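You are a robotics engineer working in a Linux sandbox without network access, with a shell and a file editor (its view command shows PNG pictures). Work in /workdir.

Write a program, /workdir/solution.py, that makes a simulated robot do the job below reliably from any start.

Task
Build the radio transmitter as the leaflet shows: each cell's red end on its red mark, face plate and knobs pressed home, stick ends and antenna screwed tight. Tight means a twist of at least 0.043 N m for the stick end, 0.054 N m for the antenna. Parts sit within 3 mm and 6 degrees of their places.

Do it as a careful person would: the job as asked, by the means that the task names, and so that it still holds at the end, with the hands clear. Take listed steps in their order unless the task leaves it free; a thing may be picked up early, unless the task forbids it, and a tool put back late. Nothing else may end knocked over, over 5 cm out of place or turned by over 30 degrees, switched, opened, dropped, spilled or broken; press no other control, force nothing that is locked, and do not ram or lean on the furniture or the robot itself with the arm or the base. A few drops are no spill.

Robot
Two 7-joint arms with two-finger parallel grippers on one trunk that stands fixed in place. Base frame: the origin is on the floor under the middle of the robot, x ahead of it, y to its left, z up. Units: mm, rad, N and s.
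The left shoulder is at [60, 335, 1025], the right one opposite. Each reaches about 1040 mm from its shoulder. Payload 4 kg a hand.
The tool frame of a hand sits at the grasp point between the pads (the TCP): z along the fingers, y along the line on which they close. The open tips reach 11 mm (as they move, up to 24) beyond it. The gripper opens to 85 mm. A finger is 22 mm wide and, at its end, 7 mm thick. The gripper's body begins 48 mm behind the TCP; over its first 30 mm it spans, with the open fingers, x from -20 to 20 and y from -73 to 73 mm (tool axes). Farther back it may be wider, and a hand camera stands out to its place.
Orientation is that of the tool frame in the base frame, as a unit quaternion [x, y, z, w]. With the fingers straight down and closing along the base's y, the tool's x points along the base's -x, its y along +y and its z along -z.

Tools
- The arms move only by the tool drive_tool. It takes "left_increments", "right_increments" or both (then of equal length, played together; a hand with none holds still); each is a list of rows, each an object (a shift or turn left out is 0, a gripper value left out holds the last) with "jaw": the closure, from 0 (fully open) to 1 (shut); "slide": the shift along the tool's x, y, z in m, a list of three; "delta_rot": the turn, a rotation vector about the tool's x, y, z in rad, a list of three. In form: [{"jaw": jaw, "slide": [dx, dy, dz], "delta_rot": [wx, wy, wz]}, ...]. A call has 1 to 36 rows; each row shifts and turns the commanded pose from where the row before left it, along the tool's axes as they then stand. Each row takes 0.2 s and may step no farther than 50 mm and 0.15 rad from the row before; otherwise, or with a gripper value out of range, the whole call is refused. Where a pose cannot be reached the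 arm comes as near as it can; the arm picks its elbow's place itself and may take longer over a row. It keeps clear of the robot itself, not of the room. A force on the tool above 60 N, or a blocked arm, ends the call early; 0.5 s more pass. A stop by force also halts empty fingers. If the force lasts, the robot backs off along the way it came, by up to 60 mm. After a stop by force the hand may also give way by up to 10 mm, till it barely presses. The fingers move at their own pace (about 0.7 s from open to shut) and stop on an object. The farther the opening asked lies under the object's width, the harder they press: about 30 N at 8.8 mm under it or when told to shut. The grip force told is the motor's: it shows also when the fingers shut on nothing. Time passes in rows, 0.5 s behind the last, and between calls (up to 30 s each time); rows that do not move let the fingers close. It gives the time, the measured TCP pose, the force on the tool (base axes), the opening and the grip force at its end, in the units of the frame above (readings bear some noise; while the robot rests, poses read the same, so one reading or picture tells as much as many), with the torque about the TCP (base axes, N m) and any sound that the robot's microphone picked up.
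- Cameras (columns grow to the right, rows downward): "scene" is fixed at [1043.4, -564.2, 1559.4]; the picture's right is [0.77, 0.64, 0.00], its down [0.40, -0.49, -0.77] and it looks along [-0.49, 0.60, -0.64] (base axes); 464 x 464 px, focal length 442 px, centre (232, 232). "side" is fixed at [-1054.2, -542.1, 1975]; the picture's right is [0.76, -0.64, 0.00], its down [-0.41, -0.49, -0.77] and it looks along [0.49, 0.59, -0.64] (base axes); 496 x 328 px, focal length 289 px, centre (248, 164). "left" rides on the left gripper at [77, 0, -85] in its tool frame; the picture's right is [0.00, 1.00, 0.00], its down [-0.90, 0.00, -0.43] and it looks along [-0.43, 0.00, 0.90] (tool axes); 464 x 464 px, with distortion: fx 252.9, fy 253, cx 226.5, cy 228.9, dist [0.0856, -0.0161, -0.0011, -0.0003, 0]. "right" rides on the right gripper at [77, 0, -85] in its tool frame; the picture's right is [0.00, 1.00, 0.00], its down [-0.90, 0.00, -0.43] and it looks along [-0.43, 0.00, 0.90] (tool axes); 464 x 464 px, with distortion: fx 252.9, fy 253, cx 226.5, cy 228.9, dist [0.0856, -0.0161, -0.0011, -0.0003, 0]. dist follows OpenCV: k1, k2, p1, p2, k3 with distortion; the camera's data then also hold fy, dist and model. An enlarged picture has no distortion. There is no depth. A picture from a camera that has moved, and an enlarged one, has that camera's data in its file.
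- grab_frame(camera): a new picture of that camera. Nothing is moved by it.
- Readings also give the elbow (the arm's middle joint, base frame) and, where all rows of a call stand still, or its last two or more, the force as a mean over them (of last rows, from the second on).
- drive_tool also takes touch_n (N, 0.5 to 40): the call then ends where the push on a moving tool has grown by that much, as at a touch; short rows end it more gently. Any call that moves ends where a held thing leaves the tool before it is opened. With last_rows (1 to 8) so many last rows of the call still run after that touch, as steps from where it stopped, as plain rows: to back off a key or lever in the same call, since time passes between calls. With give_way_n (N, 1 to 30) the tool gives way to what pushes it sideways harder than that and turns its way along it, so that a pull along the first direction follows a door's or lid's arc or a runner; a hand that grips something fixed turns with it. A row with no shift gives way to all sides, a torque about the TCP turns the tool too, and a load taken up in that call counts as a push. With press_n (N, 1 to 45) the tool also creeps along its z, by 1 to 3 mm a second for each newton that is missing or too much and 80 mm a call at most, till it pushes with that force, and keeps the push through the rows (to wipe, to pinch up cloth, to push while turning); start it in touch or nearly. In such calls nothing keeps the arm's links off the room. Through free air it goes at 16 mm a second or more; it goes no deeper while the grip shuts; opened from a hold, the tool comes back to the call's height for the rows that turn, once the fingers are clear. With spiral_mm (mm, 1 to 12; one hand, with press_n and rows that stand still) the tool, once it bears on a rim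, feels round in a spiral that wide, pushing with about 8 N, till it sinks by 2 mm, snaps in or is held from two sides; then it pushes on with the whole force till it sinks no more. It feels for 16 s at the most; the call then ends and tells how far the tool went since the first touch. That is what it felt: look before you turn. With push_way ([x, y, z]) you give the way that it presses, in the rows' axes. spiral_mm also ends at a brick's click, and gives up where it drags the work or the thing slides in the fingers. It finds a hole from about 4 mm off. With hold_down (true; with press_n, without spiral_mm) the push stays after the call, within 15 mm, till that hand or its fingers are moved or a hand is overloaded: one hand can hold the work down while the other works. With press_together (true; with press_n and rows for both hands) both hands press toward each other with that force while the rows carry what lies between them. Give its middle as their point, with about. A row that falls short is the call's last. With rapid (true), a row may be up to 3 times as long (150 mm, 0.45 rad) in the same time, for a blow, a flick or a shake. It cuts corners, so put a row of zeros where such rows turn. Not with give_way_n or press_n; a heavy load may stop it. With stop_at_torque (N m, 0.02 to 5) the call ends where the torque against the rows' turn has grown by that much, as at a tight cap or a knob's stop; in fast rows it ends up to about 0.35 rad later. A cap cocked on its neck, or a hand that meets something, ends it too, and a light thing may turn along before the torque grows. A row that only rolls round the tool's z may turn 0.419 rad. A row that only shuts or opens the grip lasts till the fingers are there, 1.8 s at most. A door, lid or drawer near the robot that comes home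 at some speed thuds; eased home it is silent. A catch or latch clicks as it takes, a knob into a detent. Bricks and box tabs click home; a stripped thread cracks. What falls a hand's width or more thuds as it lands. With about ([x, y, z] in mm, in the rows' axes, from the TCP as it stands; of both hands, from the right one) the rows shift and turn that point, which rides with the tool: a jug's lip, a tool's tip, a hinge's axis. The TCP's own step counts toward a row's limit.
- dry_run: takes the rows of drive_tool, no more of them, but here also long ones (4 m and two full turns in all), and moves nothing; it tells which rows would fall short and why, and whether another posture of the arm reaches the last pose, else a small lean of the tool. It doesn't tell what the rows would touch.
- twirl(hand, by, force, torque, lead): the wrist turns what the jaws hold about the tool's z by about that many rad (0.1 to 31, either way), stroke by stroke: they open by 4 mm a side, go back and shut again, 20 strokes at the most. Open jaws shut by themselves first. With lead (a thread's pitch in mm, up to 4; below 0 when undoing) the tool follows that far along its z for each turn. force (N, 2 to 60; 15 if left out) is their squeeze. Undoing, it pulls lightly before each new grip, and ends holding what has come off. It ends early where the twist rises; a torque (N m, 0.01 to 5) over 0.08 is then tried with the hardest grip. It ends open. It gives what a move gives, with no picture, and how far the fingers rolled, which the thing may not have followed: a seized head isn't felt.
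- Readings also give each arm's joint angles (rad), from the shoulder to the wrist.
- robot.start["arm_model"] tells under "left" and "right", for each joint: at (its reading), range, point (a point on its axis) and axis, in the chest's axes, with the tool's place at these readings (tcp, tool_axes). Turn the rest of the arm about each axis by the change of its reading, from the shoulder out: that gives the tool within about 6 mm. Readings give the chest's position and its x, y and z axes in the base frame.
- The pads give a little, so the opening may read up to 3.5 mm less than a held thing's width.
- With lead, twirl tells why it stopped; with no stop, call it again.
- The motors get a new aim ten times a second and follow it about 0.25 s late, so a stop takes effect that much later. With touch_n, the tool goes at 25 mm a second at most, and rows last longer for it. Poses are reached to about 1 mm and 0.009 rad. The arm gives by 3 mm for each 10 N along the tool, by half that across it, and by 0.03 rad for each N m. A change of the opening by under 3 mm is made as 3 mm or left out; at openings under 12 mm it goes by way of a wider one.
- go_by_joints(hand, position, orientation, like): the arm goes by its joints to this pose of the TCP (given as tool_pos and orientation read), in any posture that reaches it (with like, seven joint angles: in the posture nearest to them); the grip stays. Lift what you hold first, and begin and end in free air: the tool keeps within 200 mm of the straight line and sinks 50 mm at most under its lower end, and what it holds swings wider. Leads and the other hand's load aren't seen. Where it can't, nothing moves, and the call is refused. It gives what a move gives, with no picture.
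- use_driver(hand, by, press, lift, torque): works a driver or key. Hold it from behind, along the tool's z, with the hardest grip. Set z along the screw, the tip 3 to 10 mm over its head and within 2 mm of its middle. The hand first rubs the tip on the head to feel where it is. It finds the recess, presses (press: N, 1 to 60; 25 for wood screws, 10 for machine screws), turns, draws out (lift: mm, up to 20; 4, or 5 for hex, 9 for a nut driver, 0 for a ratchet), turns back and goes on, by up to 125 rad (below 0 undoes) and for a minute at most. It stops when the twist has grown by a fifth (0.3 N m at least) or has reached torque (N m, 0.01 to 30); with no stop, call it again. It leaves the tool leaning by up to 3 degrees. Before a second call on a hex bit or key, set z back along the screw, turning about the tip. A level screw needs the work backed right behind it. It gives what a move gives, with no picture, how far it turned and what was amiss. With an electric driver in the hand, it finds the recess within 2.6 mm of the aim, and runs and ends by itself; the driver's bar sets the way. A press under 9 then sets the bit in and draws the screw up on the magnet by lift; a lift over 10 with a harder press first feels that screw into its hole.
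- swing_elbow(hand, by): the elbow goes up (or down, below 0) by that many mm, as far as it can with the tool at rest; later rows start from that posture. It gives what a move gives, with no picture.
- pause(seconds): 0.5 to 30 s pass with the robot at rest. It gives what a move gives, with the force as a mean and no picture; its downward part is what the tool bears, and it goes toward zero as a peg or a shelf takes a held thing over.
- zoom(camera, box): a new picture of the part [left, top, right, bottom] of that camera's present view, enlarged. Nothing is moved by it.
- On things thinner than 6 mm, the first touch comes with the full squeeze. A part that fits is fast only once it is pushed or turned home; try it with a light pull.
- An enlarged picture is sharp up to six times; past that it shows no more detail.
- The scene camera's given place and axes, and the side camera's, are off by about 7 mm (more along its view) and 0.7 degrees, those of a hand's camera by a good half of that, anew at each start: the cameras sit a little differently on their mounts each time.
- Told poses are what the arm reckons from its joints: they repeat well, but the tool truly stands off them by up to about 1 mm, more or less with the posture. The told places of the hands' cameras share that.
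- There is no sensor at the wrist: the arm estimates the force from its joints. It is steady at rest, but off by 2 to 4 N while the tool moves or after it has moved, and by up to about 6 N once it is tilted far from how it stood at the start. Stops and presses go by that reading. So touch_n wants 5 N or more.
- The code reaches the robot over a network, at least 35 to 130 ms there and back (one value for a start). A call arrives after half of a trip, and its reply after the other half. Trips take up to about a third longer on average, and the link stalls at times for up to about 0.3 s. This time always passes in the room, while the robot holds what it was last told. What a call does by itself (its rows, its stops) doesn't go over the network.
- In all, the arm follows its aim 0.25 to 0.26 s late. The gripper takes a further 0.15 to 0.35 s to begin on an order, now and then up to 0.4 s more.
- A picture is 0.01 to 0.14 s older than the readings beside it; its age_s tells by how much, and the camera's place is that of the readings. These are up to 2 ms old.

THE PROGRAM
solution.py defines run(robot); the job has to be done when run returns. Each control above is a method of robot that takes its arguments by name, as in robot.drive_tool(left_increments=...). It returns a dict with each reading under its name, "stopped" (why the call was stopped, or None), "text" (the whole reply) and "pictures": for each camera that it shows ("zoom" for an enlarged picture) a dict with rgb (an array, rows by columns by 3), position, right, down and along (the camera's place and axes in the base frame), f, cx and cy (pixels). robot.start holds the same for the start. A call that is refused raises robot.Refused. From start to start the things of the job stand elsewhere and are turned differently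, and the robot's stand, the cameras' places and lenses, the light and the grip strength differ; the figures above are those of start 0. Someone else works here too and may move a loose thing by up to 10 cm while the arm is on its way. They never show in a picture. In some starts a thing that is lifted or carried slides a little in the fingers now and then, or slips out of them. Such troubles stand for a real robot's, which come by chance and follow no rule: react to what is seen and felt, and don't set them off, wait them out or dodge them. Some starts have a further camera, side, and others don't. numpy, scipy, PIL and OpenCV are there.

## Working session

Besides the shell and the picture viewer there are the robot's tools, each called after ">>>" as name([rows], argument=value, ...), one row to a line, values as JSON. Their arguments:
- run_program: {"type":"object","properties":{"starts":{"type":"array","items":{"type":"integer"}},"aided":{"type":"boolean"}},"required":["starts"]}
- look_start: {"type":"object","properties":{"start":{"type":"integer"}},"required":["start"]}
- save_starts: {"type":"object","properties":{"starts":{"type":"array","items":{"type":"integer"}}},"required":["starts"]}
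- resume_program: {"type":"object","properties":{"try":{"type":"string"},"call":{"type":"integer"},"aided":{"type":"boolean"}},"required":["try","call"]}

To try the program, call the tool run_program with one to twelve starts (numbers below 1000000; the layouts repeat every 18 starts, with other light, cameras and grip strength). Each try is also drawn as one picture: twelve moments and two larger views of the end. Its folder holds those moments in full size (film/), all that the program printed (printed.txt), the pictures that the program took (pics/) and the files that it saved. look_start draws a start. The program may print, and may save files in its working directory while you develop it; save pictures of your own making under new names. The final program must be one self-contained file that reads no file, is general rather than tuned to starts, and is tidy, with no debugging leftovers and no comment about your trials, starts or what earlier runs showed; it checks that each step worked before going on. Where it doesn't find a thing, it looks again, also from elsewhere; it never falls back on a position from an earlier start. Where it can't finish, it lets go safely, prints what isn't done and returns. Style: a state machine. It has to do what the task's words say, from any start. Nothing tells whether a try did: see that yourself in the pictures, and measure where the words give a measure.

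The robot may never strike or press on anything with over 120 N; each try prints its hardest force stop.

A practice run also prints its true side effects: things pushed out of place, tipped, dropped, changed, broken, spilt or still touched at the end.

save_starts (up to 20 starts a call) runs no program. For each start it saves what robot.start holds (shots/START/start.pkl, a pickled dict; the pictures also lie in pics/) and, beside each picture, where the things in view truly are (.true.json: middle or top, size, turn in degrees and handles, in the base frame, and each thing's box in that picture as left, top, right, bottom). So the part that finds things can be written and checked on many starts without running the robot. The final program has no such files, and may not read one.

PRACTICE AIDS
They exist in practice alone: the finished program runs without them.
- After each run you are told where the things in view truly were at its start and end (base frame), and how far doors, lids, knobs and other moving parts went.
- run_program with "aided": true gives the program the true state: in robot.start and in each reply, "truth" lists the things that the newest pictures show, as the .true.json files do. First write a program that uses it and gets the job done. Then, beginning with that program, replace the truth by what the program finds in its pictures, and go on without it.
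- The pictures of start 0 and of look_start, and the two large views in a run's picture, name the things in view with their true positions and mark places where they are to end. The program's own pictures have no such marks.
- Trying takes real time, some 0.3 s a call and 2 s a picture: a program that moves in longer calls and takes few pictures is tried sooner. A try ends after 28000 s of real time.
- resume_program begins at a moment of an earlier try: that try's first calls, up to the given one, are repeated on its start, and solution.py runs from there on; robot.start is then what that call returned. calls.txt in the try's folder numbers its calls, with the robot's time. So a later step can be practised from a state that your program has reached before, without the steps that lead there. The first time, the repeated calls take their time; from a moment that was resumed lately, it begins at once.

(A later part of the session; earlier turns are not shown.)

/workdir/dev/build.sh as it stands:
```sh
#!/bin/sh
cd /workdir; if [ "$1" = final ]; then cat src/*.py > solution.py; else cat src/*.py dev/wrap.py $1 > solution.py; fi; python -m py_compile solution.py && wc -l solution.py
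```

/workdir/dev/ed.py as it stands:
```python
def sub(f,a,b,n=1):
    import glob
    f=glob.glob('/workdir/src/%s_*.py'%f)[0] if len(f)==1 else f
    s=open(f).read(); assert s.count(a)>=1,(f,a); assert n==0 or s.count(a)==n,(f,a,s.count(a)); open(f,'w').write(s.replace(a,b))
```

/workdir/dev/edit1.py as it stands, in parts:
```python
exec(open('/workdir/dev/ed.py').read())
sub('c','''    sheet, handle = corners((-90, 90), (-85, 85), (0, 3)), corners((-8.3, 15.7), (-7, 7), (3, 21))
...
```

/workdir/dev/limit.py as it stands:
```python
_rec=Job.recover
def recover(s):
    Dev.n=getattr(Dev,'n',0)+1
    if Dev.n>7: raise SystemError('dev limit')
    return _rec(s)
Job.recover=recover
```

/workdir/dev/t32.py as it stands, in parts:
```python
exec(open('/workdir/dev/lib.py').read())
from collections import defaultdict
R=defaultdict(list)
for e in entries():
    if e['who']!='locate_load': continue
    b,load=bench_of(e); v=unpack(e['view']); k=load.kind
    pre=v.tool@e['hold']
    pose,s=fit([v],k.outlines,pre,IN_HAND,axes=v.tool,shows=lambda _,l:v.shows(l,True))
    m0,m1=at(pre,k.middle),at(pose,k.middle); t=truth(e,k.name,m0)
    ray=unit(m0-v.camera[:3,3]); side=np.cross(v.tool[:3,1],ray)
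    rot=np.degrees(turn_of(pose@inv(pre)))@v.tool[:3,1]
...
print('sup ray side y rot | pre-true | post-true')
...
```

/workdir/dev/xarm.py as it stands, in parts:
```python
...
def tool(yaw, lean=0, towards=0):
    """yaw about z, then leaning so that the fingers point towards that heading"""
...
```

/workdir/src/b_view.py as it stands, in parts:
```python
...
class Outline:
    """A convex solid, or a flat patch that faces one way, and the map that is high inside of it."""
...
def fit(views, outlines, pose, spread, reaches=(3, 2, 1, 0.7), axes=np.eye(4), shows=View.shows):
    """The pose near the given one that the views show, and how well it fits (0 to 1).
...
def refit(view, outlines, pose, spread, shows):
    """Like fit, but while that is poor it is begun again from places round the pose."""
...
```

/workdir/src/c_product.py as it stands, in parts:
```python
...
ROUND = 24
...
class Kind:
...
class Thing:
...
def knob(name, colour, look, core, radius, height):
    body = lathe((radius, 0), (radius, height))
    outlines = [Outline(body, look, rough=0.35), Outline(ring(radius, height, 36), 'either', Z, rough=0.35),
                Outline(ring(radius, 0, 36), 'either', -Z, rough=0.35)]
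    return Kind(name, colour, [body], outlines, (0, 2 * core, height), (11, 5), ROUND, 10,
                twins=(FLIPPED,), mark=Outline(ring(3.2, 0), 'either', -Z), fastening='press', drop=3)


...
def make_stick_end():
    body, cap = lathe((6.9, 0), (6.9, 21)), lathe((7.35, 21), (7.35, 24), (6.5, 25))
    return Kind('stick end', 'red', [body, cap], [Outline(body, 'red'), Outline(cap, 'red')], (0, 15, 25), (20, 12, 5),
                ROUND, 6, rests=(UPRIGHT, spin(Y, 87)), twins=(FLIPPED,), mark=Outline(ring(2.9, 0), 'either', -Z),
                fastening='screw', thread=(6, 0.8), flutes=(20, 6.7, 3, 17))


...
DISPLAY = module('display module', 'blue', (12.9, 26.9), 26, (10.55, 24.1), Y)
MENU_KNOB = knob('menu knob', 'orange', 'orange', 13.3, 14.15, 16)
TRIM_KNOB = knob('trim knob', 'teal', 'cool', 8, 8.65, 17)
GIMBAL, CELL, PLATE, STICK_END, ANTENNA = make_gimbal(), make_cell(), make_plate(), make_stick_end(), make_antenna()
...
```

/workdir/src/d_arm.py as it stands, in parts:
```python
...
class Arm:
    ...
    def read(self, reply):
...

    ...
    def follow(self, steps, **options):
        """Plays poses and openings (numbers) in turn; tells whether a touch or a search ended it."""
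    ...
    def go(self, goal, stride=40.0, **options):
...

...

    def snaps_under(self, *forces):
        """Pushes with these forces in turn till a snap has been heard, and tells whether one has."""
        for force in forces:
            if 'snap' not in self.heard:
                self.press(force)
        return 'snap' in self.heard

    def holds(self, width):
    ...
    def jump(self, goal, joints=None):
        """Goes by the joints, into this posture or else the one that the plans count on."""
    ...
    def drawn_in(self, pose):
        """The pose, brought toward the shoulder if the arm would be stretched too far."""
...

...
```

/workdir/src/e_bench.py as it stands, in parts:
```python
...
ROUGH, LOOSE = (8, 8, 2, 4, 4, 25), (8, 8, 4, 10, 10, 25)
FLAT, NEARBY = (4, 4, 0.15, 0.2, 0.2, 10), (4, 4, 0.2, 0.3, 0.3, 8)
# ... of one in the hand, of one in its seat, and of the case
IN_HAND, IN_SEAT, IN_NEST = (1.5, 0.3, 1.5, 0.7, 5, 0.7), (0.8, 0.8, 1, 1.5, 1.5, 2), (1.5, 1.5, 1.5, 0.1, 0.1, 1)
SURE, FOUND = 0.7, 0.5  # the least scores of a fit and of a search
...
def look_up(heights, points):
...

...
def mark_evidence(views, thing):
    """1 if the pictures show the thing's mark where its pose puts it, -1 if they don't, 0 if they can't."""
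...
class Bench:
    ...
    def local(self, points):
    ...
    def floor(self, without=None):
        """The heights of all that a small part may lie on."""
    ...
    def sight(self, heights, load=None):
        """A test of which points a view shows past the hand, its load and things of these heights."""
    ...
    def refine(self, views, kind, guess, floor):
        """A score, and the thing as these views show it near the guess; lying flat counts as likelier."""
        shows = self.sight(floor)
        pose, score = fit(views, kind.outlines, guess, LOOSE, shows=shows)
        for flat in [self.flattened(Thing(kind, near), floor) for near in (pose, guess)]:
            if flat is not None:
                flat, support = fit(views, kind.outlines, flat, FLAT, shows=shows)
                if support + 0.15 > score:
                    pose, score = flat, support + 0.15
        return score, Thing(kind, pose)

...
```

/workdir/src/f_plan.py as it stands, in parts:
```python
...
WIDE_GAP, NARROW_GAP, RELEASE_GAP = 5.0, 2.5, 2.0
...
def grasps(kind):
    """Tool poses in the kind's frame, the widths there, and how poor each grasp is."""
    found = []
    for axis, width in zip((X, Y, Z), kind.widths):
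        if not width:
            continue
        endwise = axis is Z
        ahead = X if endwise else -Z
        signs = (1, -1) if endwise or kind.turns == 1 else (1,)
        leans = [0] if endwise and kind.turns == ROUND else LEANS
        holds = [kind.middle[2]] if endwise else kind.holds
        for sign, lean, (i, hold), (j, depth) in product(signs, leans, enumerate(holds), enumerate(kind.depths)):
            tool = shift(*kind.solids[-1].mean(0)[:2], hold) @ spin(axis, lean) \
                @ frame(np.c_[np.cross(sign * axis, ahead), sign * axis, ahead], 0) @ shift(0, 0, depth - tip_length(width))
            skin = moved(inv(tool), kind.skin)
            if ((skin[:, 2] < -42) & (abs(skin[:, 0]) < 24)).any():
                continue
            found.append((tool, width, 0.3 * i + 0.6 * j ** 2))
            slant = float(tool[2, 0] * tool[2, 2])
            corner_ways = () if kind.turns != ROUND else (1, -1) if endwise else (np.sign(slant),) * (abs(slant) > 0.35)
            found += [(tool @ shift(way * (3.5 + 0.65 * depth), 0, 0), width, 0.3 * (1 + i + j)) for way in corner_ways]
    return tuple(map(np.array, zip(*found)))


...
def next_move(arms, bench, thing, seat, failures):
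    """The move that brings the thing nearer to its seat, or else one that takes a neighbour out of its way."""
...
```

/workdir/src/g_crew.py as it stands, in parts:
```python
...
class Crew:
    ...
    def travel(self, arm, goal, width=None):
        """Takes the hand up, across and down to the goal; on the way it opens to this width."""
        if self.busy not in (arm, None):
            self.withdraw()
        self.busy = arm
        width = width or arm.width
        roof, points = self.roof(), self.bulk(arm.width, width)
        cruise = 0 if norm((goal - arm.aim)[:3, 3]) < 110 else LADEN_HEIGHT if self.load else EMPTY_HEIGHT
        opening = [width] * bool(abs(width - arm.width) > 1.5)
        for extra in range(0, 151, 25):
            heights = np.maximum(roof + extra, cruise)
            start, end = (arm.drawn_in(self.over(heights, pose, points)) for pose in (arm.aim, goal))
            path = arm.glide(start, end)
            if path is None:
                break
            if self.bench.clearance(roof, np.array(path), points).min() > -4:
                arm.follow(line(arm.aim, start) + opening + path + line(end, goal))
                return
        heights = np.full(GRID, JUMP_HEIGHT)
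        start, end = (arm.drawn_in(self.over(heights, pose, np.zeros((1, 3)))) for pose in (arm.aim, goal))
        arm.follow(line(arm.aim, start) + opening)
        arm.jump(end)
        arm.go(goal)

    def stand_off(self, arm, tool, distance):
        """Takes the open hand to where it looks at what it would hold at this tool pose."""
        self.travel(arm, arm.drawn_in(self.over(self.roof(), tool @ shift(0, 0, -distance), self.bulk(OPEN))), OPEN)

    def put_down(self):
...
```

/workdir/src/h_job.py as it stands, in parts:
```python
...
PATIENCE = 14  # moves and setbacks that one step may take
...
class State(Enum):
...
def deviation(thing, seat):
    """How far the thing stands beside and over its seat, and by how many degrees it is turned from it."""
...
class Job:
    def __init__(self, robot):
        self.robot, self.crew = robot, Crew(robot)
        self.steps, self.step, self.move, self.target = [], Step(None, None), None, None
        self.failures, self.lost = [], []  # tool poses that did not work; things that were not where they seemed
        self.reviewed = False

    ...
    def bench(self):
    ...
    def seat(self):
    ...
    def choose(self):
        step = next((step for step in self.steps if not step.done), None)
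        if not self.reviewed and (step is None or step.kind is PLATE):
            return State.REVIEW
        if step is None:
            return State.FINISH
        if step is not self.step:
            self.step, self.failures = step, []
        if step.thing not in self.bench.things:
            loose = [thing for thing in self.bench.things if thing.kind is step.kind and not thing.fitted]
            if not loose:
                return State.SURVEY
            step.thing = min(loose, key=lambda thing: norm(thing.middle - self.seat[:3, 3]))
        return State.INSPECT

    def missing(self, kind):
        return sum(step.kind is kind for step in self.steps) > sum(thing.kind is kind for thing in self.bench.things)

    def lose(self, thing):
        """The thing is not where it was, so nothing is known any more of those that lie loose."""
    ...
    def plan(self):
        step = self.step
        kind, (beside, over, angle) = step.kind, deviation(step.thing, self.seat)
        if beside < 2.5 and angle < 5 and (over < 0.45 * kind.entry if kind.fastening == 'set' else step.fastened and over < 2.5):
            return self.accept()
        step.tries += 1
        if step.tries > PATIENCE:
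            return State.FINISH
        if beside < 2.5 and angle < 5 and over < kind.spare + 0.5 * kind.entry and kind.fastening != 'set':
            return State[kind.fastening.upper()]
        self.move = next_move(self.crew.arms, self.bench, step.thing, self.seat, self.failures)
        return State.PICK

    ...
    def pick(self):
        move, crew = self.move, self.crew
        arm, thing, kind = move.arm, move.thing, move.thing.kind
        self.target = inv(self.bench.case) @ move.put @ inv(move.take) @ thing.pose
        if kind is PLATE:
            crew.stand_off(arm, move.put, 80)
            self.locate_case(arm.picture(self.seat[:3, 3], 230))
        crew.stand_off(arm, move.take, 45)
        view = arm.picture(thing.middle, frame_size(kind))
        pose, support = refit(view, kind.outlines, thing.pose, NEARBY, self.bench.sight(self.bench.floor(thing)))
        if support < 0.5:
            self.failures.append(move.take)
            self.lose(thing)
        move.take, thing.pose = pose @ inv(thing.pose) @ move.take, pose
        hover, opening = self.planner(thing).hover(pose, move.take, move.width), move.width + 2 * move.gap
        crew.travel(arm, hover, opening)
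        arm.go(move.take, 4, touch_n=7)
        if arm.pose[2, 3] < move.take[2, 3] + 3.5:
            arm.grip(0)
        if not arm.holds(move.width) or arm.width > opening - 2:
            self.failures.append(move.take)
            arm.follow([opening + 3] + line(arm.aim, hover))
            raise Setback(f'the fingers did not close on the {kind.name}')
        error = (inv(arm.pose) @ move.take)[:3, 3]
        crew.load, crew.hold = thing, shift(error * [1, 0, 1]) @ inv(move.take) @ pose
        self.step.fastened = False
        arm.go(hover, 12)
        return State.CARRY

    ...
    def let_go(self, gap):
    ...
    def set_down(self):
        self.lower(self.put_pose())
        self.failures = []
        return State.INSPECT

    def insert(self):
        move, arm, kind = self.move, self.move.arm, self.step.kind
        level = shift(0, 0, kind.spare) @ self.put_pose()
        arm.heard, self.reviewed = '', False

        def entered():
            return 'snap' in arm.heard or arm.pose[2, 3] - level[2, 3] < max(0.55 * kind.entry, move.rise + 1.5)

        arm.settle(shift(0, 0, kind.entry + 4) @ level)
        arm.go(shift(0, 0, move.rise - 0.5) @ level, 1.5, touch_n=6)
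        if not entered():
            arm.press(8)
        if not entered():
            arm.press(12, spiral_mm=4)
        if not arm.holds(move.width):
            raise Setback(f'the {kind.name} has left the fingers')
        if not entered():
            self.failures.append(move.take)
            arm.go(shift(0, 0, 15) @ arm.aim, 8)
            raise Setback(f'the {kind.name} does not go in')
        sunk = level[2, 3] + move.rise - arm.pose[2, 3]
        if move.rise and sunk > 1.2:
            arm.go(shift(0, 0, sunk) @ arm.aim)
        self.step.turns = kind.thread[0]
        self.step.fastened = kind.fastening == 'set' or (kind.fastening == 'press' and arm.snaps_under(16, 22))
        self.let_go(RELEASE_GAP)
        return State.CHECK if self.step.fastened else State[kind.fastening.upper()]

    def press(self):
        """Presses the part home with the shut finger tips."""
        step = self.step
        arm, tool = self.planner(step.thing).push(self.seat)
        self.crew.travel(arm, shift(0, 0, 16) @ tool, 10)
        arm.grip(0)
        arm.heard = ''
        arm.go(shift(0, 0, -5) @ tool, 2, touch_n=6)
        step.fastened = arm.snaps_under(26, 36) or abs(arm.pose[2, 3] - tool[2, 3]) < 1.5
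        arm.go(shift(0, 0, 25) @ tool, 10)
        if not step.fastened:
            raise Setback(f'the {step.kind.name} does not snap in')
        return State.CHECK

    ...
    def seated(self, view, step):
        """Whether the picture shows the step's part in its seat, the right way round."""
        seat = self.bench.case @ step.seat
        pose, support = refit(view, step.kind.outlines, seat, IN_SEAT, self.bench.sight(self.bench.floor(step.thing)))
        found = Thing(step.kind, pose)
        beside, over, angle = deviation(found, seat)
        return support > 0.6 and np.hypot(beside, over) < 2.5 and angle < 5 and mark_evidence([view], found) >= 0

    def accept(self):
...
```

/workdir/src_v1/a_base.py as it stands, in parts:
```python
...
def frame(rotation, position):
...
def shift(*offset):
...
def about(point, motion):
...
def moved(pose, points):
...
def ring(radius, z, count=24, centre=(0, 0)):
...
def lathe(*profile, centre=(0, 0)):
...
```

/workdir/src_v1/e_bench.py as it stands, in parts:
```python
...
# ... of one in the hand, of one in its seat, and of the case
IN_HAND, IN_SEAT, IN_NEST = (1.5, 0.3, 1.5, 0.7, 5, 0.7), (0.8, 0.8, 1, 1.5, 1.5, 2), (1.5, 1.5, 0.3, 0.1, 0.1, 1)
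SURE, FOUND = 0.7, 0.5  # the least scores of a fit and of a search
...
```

```bash
cd /workdir && cp -r src src_v2 && cat > dev/edit2.py <<'E'
exec(open('/workdir/dev/ed.py').read())
# models
sub('c','''    body = lathe((radius, 0), (radius, height))
    outlines = [Outline(body, look, rough=0.35), Outline(ring(radius, height, 36), 'either', Z, rough=0.35),
                Outline(ring(radius, 0, 36), 'either', -Z, rough=0.35)]
    return Kind(name, colour, [body], outlines, (0, 2 * core, height), (11, 5), ROUND, 10,
''','''    outlines = [Outline(lathe((radius, 0), (radius, height)), look, rough=0.35),
                Outline(ring(radius, height, 36), 'either', Z, rough=0.35), Outline(ring(radius, 0, 36), 'either', -Z, rough=0.35)]
    return Kind(name, colour, [lathe((core, 0), (core, height))], outlines, (0, 2 * core, height), (11, 5), ROUND, 10,
''')
sub('c',"13.3, 14.15, 16)","13.3, 14.2, 15.7)")
sub('c',"8, 8.65, 17)","8, 8.7, 16.7)")
sub('c','''    body, cap = lathe((6.9, 0), (6.9, 21)), lathe((7.35, 21), (7.35, 24), (6.5, 25))
    return Kind('stick end', 'red', [body, cap], [Outline(body, 'red'), Outline(cap, 'red')], (0, 15, 25), (20, 12, 5),
''','''    core, cap = lathe((6.3, 0), (6.3, 21)), lathe((7.3, 20.9), (7.3, 23.9), (6.5, 24.8))
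    outlines = [Outline(lathe((6.9, 0), (6.9, 20.9)), 'red'), Outline(cap, 'red')]
    return Kind('stick end', 'red', [core, cap], outlines, (0, 14.5, 25), (20, 12, 5),
''')
# fits
sub('e',"FLAT, NEARBY = (4, 4, 0.15, 0.2, 0.2, 10), (4, 4, 0.2, 0.3, 0.3, 8)","FLAT, NEARBY = (4, 4, 0.15, 0.2, 0.2, 10), (2.5, 2.5, 0.6, 0.3, 0.3, 8)")
sub('e',"(1.5, 1.5, 1.5, 0.1, 0.1, 1)","(1.5, 1.5, 0.3, 0.1, 0.1, 1)")
sub('e','''        """A score, and the thing as these views show it near the guess; lying flat counts as likelier."""
        shows = self.sight(floor)
        pose, score = fit(views, kind.outlines, guess, LOOSE, shows=shows)
''','''        """A score, and the thing as these views show it near the guess; lying flat counts as likelier."""
        shows = self.sight(floor)
        pose, score = fit(views, kind.outlines, guess, LOOSE, shows=shows)
        points = self.local(moved(pose, kind.points))
        score -= 0.1 * np.clip(look_up(floor, points).min() - points[:, 2].min() - 1, 0, 2)
''')
# grasps
sub('f',"width, 0.3 * (1 + i + j)) for way","width, 0.3 + 0.3 * i + 0.5 * j ** 2) for way")
# travel
sub('g','''        arm.jump(end)
        arm.go(goal)
''','''        try:
            arm.jump(end)
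        except Setback:
            arm.jump(arm.drawn_in(frame(arm.rest[:3, :3], (start[:3, 3] + end[:3, 3]) / 2 + 30 * Z)))
            arm.jump(end)
        arm.go(goal)
''')
# job
sub('h','''        if not self.reviewed and (step is None or step.kind is PLATE):
            return State.REVIEW
        if step is None:
            return State.FINISH
''','''        if step is None:
            return State.FINISH if self.reviewed else State.REVIEW
''')
sub('h','''        if beside < 2.5 and angle < 5 and (over < 0.45 * kind.entry if kind.fastening == 'set' else step.fastened and over < 2.5):
            return self.accept()
        step.tries += 1
        if step.tries > PATIENCE:
            return State.FINISH
        if beside < 2.5 and angle < 5 and over < kind.spare + 0.5 * kind.entry and kind.fastening != 'set':
            return State[kind.fastening.upper()]
        self.move = next_move(self.crew.arms, self.bench, step.thing, self.seat, self.failures)
''','''        in_line = beside < 3.5 and angle < 5
        if in_line and (over < 0.45 * kind.entry if kind.fastening == 'set' else step.fastened and over < 3):
            return self.accept()
        if kind is PLATE and beside > 150 and not self.reviewed:
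            return State.REVIEW
        step.tries += 1
        if step.tries > PATIENCE:
            return State.FINISH
        if in_line and over < kind.spare + 0.5 * kind.entry and kind.fastening != 'set':
            return State[kind.fastening.upper()]
        self.move = next_move(self.crew.arms, self.bench, step.thing, self.seat, self.tried)
        self.tried.append(self.move.take)
''')
sub('h',"self.failures, self.lost = [], []  # tool poses that did not work; things that were not where they seemed","self.tried, self.lost = [], []  # grasps that have led nowhere so far; things that were not where they seemed")
sub('h',"self.step, self.failures = step, []","self.step, self.tried = step, []")
sub('h','''        if support < 0.5:
            self.failures.append(move.take)
            self.lose(thing)
''','''        if support < 0.5:
            self.lose(thing)
''')
sub('h','''        arm.go(move.take, 4, touch_n=7)
        if arm.pose''','''        if arm.go(move.take, 4, touch_n=7):
            arm.go(move.take, 2, touch_n=7)
        if arm.pose''')
sub('h','''            self.failures.append(move.take)
            arm.follow([opening + 3]''','''            arm.follow([opening + 3]''')
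sub('h',"        self.failures = []\n","        self.tried = []\n")
sub('h',"            self.failures.append(move.take)\n","")
sub('h',"max(0.55 * kind.entry, move.rise + 1.5)","max(0.5 * kind.entry, move.rise + 1.5)")
sub('h','''        self.step.fastened = kind.fastening == 'set' or (kind.fastening == 'press' and arm.snaps_under(16, 22))
        self.let_go(RELEASE_GAP)
''','''        if kind.fastening == 'press':
            arm.press_home()
        self.let_go(RELEASE_GAP)
        self.step.fastened = kind.fastening == 'set' or (kind.fastening == 'press' and 'snap' in arm.heard)
''')
sub('h','''        arm.go(shift(0, 0, -5) @ tool, 2, touch_n=6)
        step.fastened = arm.snaps_under(26, 36) or abs(arm.pose[2, 3] - tool[2, 3]) < 1.5
''','''        if arm.go(shift(0, 0, -6) @ tool, 2, touch_n=6):
            arm.press_home()
        step.fastened = 'snap' in arm.heard or abs(arm.pose[2, 3] - tool[2, 3]) < 2
''')
sub('d','''    def snaps_under(self, *forces):
        """Pushes with these forces in turn till a snap has been heard, and tells whether one has."""
        for force in forces:
            if 'snap' not in self.heard:
                self.press(force)
        return 'snap' in self.heard
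''','''    def press_home(self):
        """Pushes firmly, and harder if no snap has been heard."""
        self.press(27)
        if 'snap' not in self.heard:
            self.press(35)
''')
sub('h','''        seat = self.bench.case @ step.seat
        pose, support = refit(view, step.kind.outlines, seat, IN_SEAT, self.bench.sight(self.bench.floor(step.thing)))
        found = Thing(step.kind, pose)
        beside, over, angle = deviation(found, seat)
        return support > 0.6 and np.hypot(beside, over) < 2.5 and angle < 5 and mark_evidence([view], found) >= 0
''','''        kind, seat, shows = step.kind, self.bench.case @ step.seat, self.bench.sight(self.bench.floor(step.thing))
        pose, support = refit(view, kind.outlines, seat, IN_SEAT, shows)
        beside, over, angle = deviation(Thing(kind, pose), seat)
        twins = (fit([view], kind.outlines, pose @ about(kind.middle, twin), IN_SEAT, shows=shows) for twin in kind.twins)
        return support > 0.5 and np.hypot(beside, over) < 3 and angle < 5 and mark_evidence([view], Thing(kind, pose)) >= 0 \\
            and all(other < support + 0.15 for _, other in twins)
''')
E
python dev/edit2.py && dev/build.sh dev/limit.py && grep -n 'failures' src/h_job.py; python dev/t32.py | grep -A1 -E 'knob|end|plate'; grep -h 'ways cell' runs/023*/log.txt | grep ';' | cut -c1-200 | head
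```

```text
1925 solution.py
face plate      13 [ 0.95  1.2   1.24 -0.02  0.03 -0.59 -0.28  1.33 -0.26 -0.26  0.16] 
                   [0.01 0.93 1.12 0.09 0.25 2.28 0.82 0.5  1.22 0.73 0.26]
stick end       31 [ 0.89  0.01 -0.15 -0.01  0.96  0.1  -0.02  0.25  0.08 -0.11 -0.02] 
                   [0.14 0.23 0.64 0.17 1.75 0.73 1.16 0.92 0.79 0.81 0.82]
menu knob       11 [ 0.88  0.17 -0.18  0.02 -0.02  0.02  0.09 -0.74 -0.38  0.11 -0.78] 
                   [0.03 0.71 0.44 0.06 0.68 1.44 0.63 0.84 0.89 0.67 0.3 ]
trim knob       29 [ 0.87  0.15 -0.11  0.03 -0.33 -0.01  0.22 -0.1  -0.02  0.13 -0.13] 
                   [0.06 0.38 1.01 0.1  0.8  1.84 0.79 0.53 1.5  0.6  0.77]
   ways cell 1 0.53 [747.8  87.6 765.7] y-1.6 t90.0 ; 0.44 [747.3  87.7 765.7] y176.9 t90.0 TRUE d[83.8  2.6 -5.3] y-90 t34
   ways cell 1 0.53 [681.4  39.9 765.7] y-1.3 t90.0 ; 0.40 [681.5  39.8 765.7] y178.6 t90.0 TRUE d[ 19.4  42.9 -10.3] y-95 t16
   ways cell 1 0.52 [615.6  49.2 765.7] y-176.7 t90.0 ; 0.43 [615.6  49.2 765.7] y0.1 t90.0 TRUE d[-49.4 -35.8  -5.3] y-90 t36
   ways cell 1 0.47 [756.4  19.7 765.7] y-179.8 t90.0 ; 0.47 [756.4  17.8 765.7] y0.3 t90.0 TRUE d[ 94.4  22.7 -10.3] y-95 t16
```

```bash
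cd /workdir && python - <<'E'
exec(open('/workdir/dev/ed.py').read())
sub('h','''        if kind is PLATE and beside > 150 and not self.reviewed:
            return State.REVIEW
''','')
sub('h','''self.seat[:3, 3]))
        return State.INSPECT
''','''self.seat[:3, 3]))
        if step.kind is PLATE and not self.reviewed and deviation(step.thing, self.seat)[0] > 150:
            return State.REVIEW
        return State.INSPECT
''')
E
dev/build.sh dev/limit.py; (python dev/t8.py 0,1,2,3,4,5,6,7,8 > /tmp/a.txt 2>&1 &  python dev/t8.py 9,10,11,12,13,14,15,16,17 > /tmp/b.txt 2>&1; wait); cat /tmp/a.txt /tmp/b.txt | cut -c1-260 | head -60
```

```text
1925 solution.py
== 0 -5.0
   8.3s
== 1 45.0
   8.9s
== 2 45.0
   stick gim [ 145 -122] t16: r w42 lean28f r10>lean39f r0 c8.4 @[ -87 -145] t0 | l w42 lean13f r0>lean13f r0 c3.0
   stick end [ 116 -185] t87: r w14 lean16f r0>lean16f r0 c9.8 @[ -49 -137] t87 | r w14 lean48f r0>lean39n r0 c4.0 stroke r lean13f r0 105
   22.2s
== 3 45.0
   14.2s
== 4 45.0
   stick end [ 148 -204] t87: r w14 lean29f r0>lean29f r0 c10.0 @[-124 -127] t87 | r w14 lean36n r0>lean51f r0 c4.2 stroke r lean13f r0 105
   7.6s
== 5 45.0
   stick gim [ 121 -223] t0: !antennar w14 lean13f r0>lean13f r0 c3.3 @[-124 -127] t0 | r w42 lean26f r0>lean26f r0 c3.2
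   trim knob [-115  310] t0: l w16 lean26f r0>lean26f r0 c15.2 CLUTTER -6 push r lean13f r0
   13.9s
== 6 45.0
   8.4s
== 7 45.0
   radio mod [ 154 -200] t90: r w40 lean26f r0>lean26f r0 c12.1 @[-124 -127] t90 | r w40 lean51f r0>lean39n r0 c7.2
   28.2s
== 8 45.0
   stick gim [145 -67] t16: l w42 lean41f r11>lean51f r0 c9.1 @[-124  154] t0 | l w42 lean0 r0>lean0 r0 c2.5
   stick end [ 117 -203] t87: r w14 lean54f r0>lean54f r0 c13.8 @[-124 -127] t87 | r w14 lean36n r0>lean51f r0 c4.3 stroke r lean13f r0 105
   14.3s
== 9 45.0
   stick gim [147 -12] t16: l w42 lean43f r13>lean51f r0 c9.3 @[-124  127] t0 | l w42 lean0 r0>lean0 r0 c2.5
   15.1s
== 10 45.0
   stick gim [  96 -185] t0: l w42 lean39f r0>lean39f r0 c7.9 @[-124  167] t0 | l w42 lean26f r0>lean26f r0 c1.8
   stick end [171 -74] t87: r w14 lean29f r0>lean29f r0 c11.2 @[-124 -127] t87 | l w14 lean48f r0>lean39n r0 c4.4 stroke l lean13f r0 105
   missing trim knob
   17.6s
== 11 45.0
   stick gim [154  15] t19: l w42 lean33f r5>lean51f r0 c7.9 @[-124  127] t0 | l w42 lean0 r0>lean0 r0 c2.5
   14.4s
== 12 -55.0
   stick end [ 137 -136] t180: r w14 lean13f r0>lean13f r0 c18.8 @[-124 -140] t180 | r w14 lean51f r0>lean42n r0 c13.5 @[ -57 -174] t87 | r w14 lean36n r0>lean51f r0 c4.2 stroke r lean13f r0 105
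   26.0s
== 13 -5.0
   stick gim [ 150 -121] t14: r w42 lean29f r9>lean39f r0 c7.0 @[ -90 -144] t0 | r w42 lean26f r0>lean26f r0 c2.2
   22.8s
== 14 -5.0
   stick end [ 121 -169] t85: r w14 lean31f r0>lean29f r0 c9.0 @[ -49 -137] t87 | r w14 lean48f r0>lean39n r0 c4.0 stroke r lean13f r0 105
   7.6s
== 15 45.0
   stick gim [153 -24] t19: l w42 lean33f r5>lean51f r0 c8.2 @[-104  217] t0 | l w42 lean0 r0>lean0 r0 c2.5
   7.8s
== 16 45.0
   stick gim [145  43] t17: r w42 lean37f r8>lean51f r0 c9.4 @[-124 -127] t0 | l w42 lean0 r0>lean0 r0 c2.9
   15.2s
== 17 95.0
   stick gim [ 109 -170] t0: r w42 lean26f r0>lean26f r0 c6.3 @[ -48 -137] t0 | l w42 lean0 r0>lean0 r0 c2.6
   16.8s
```

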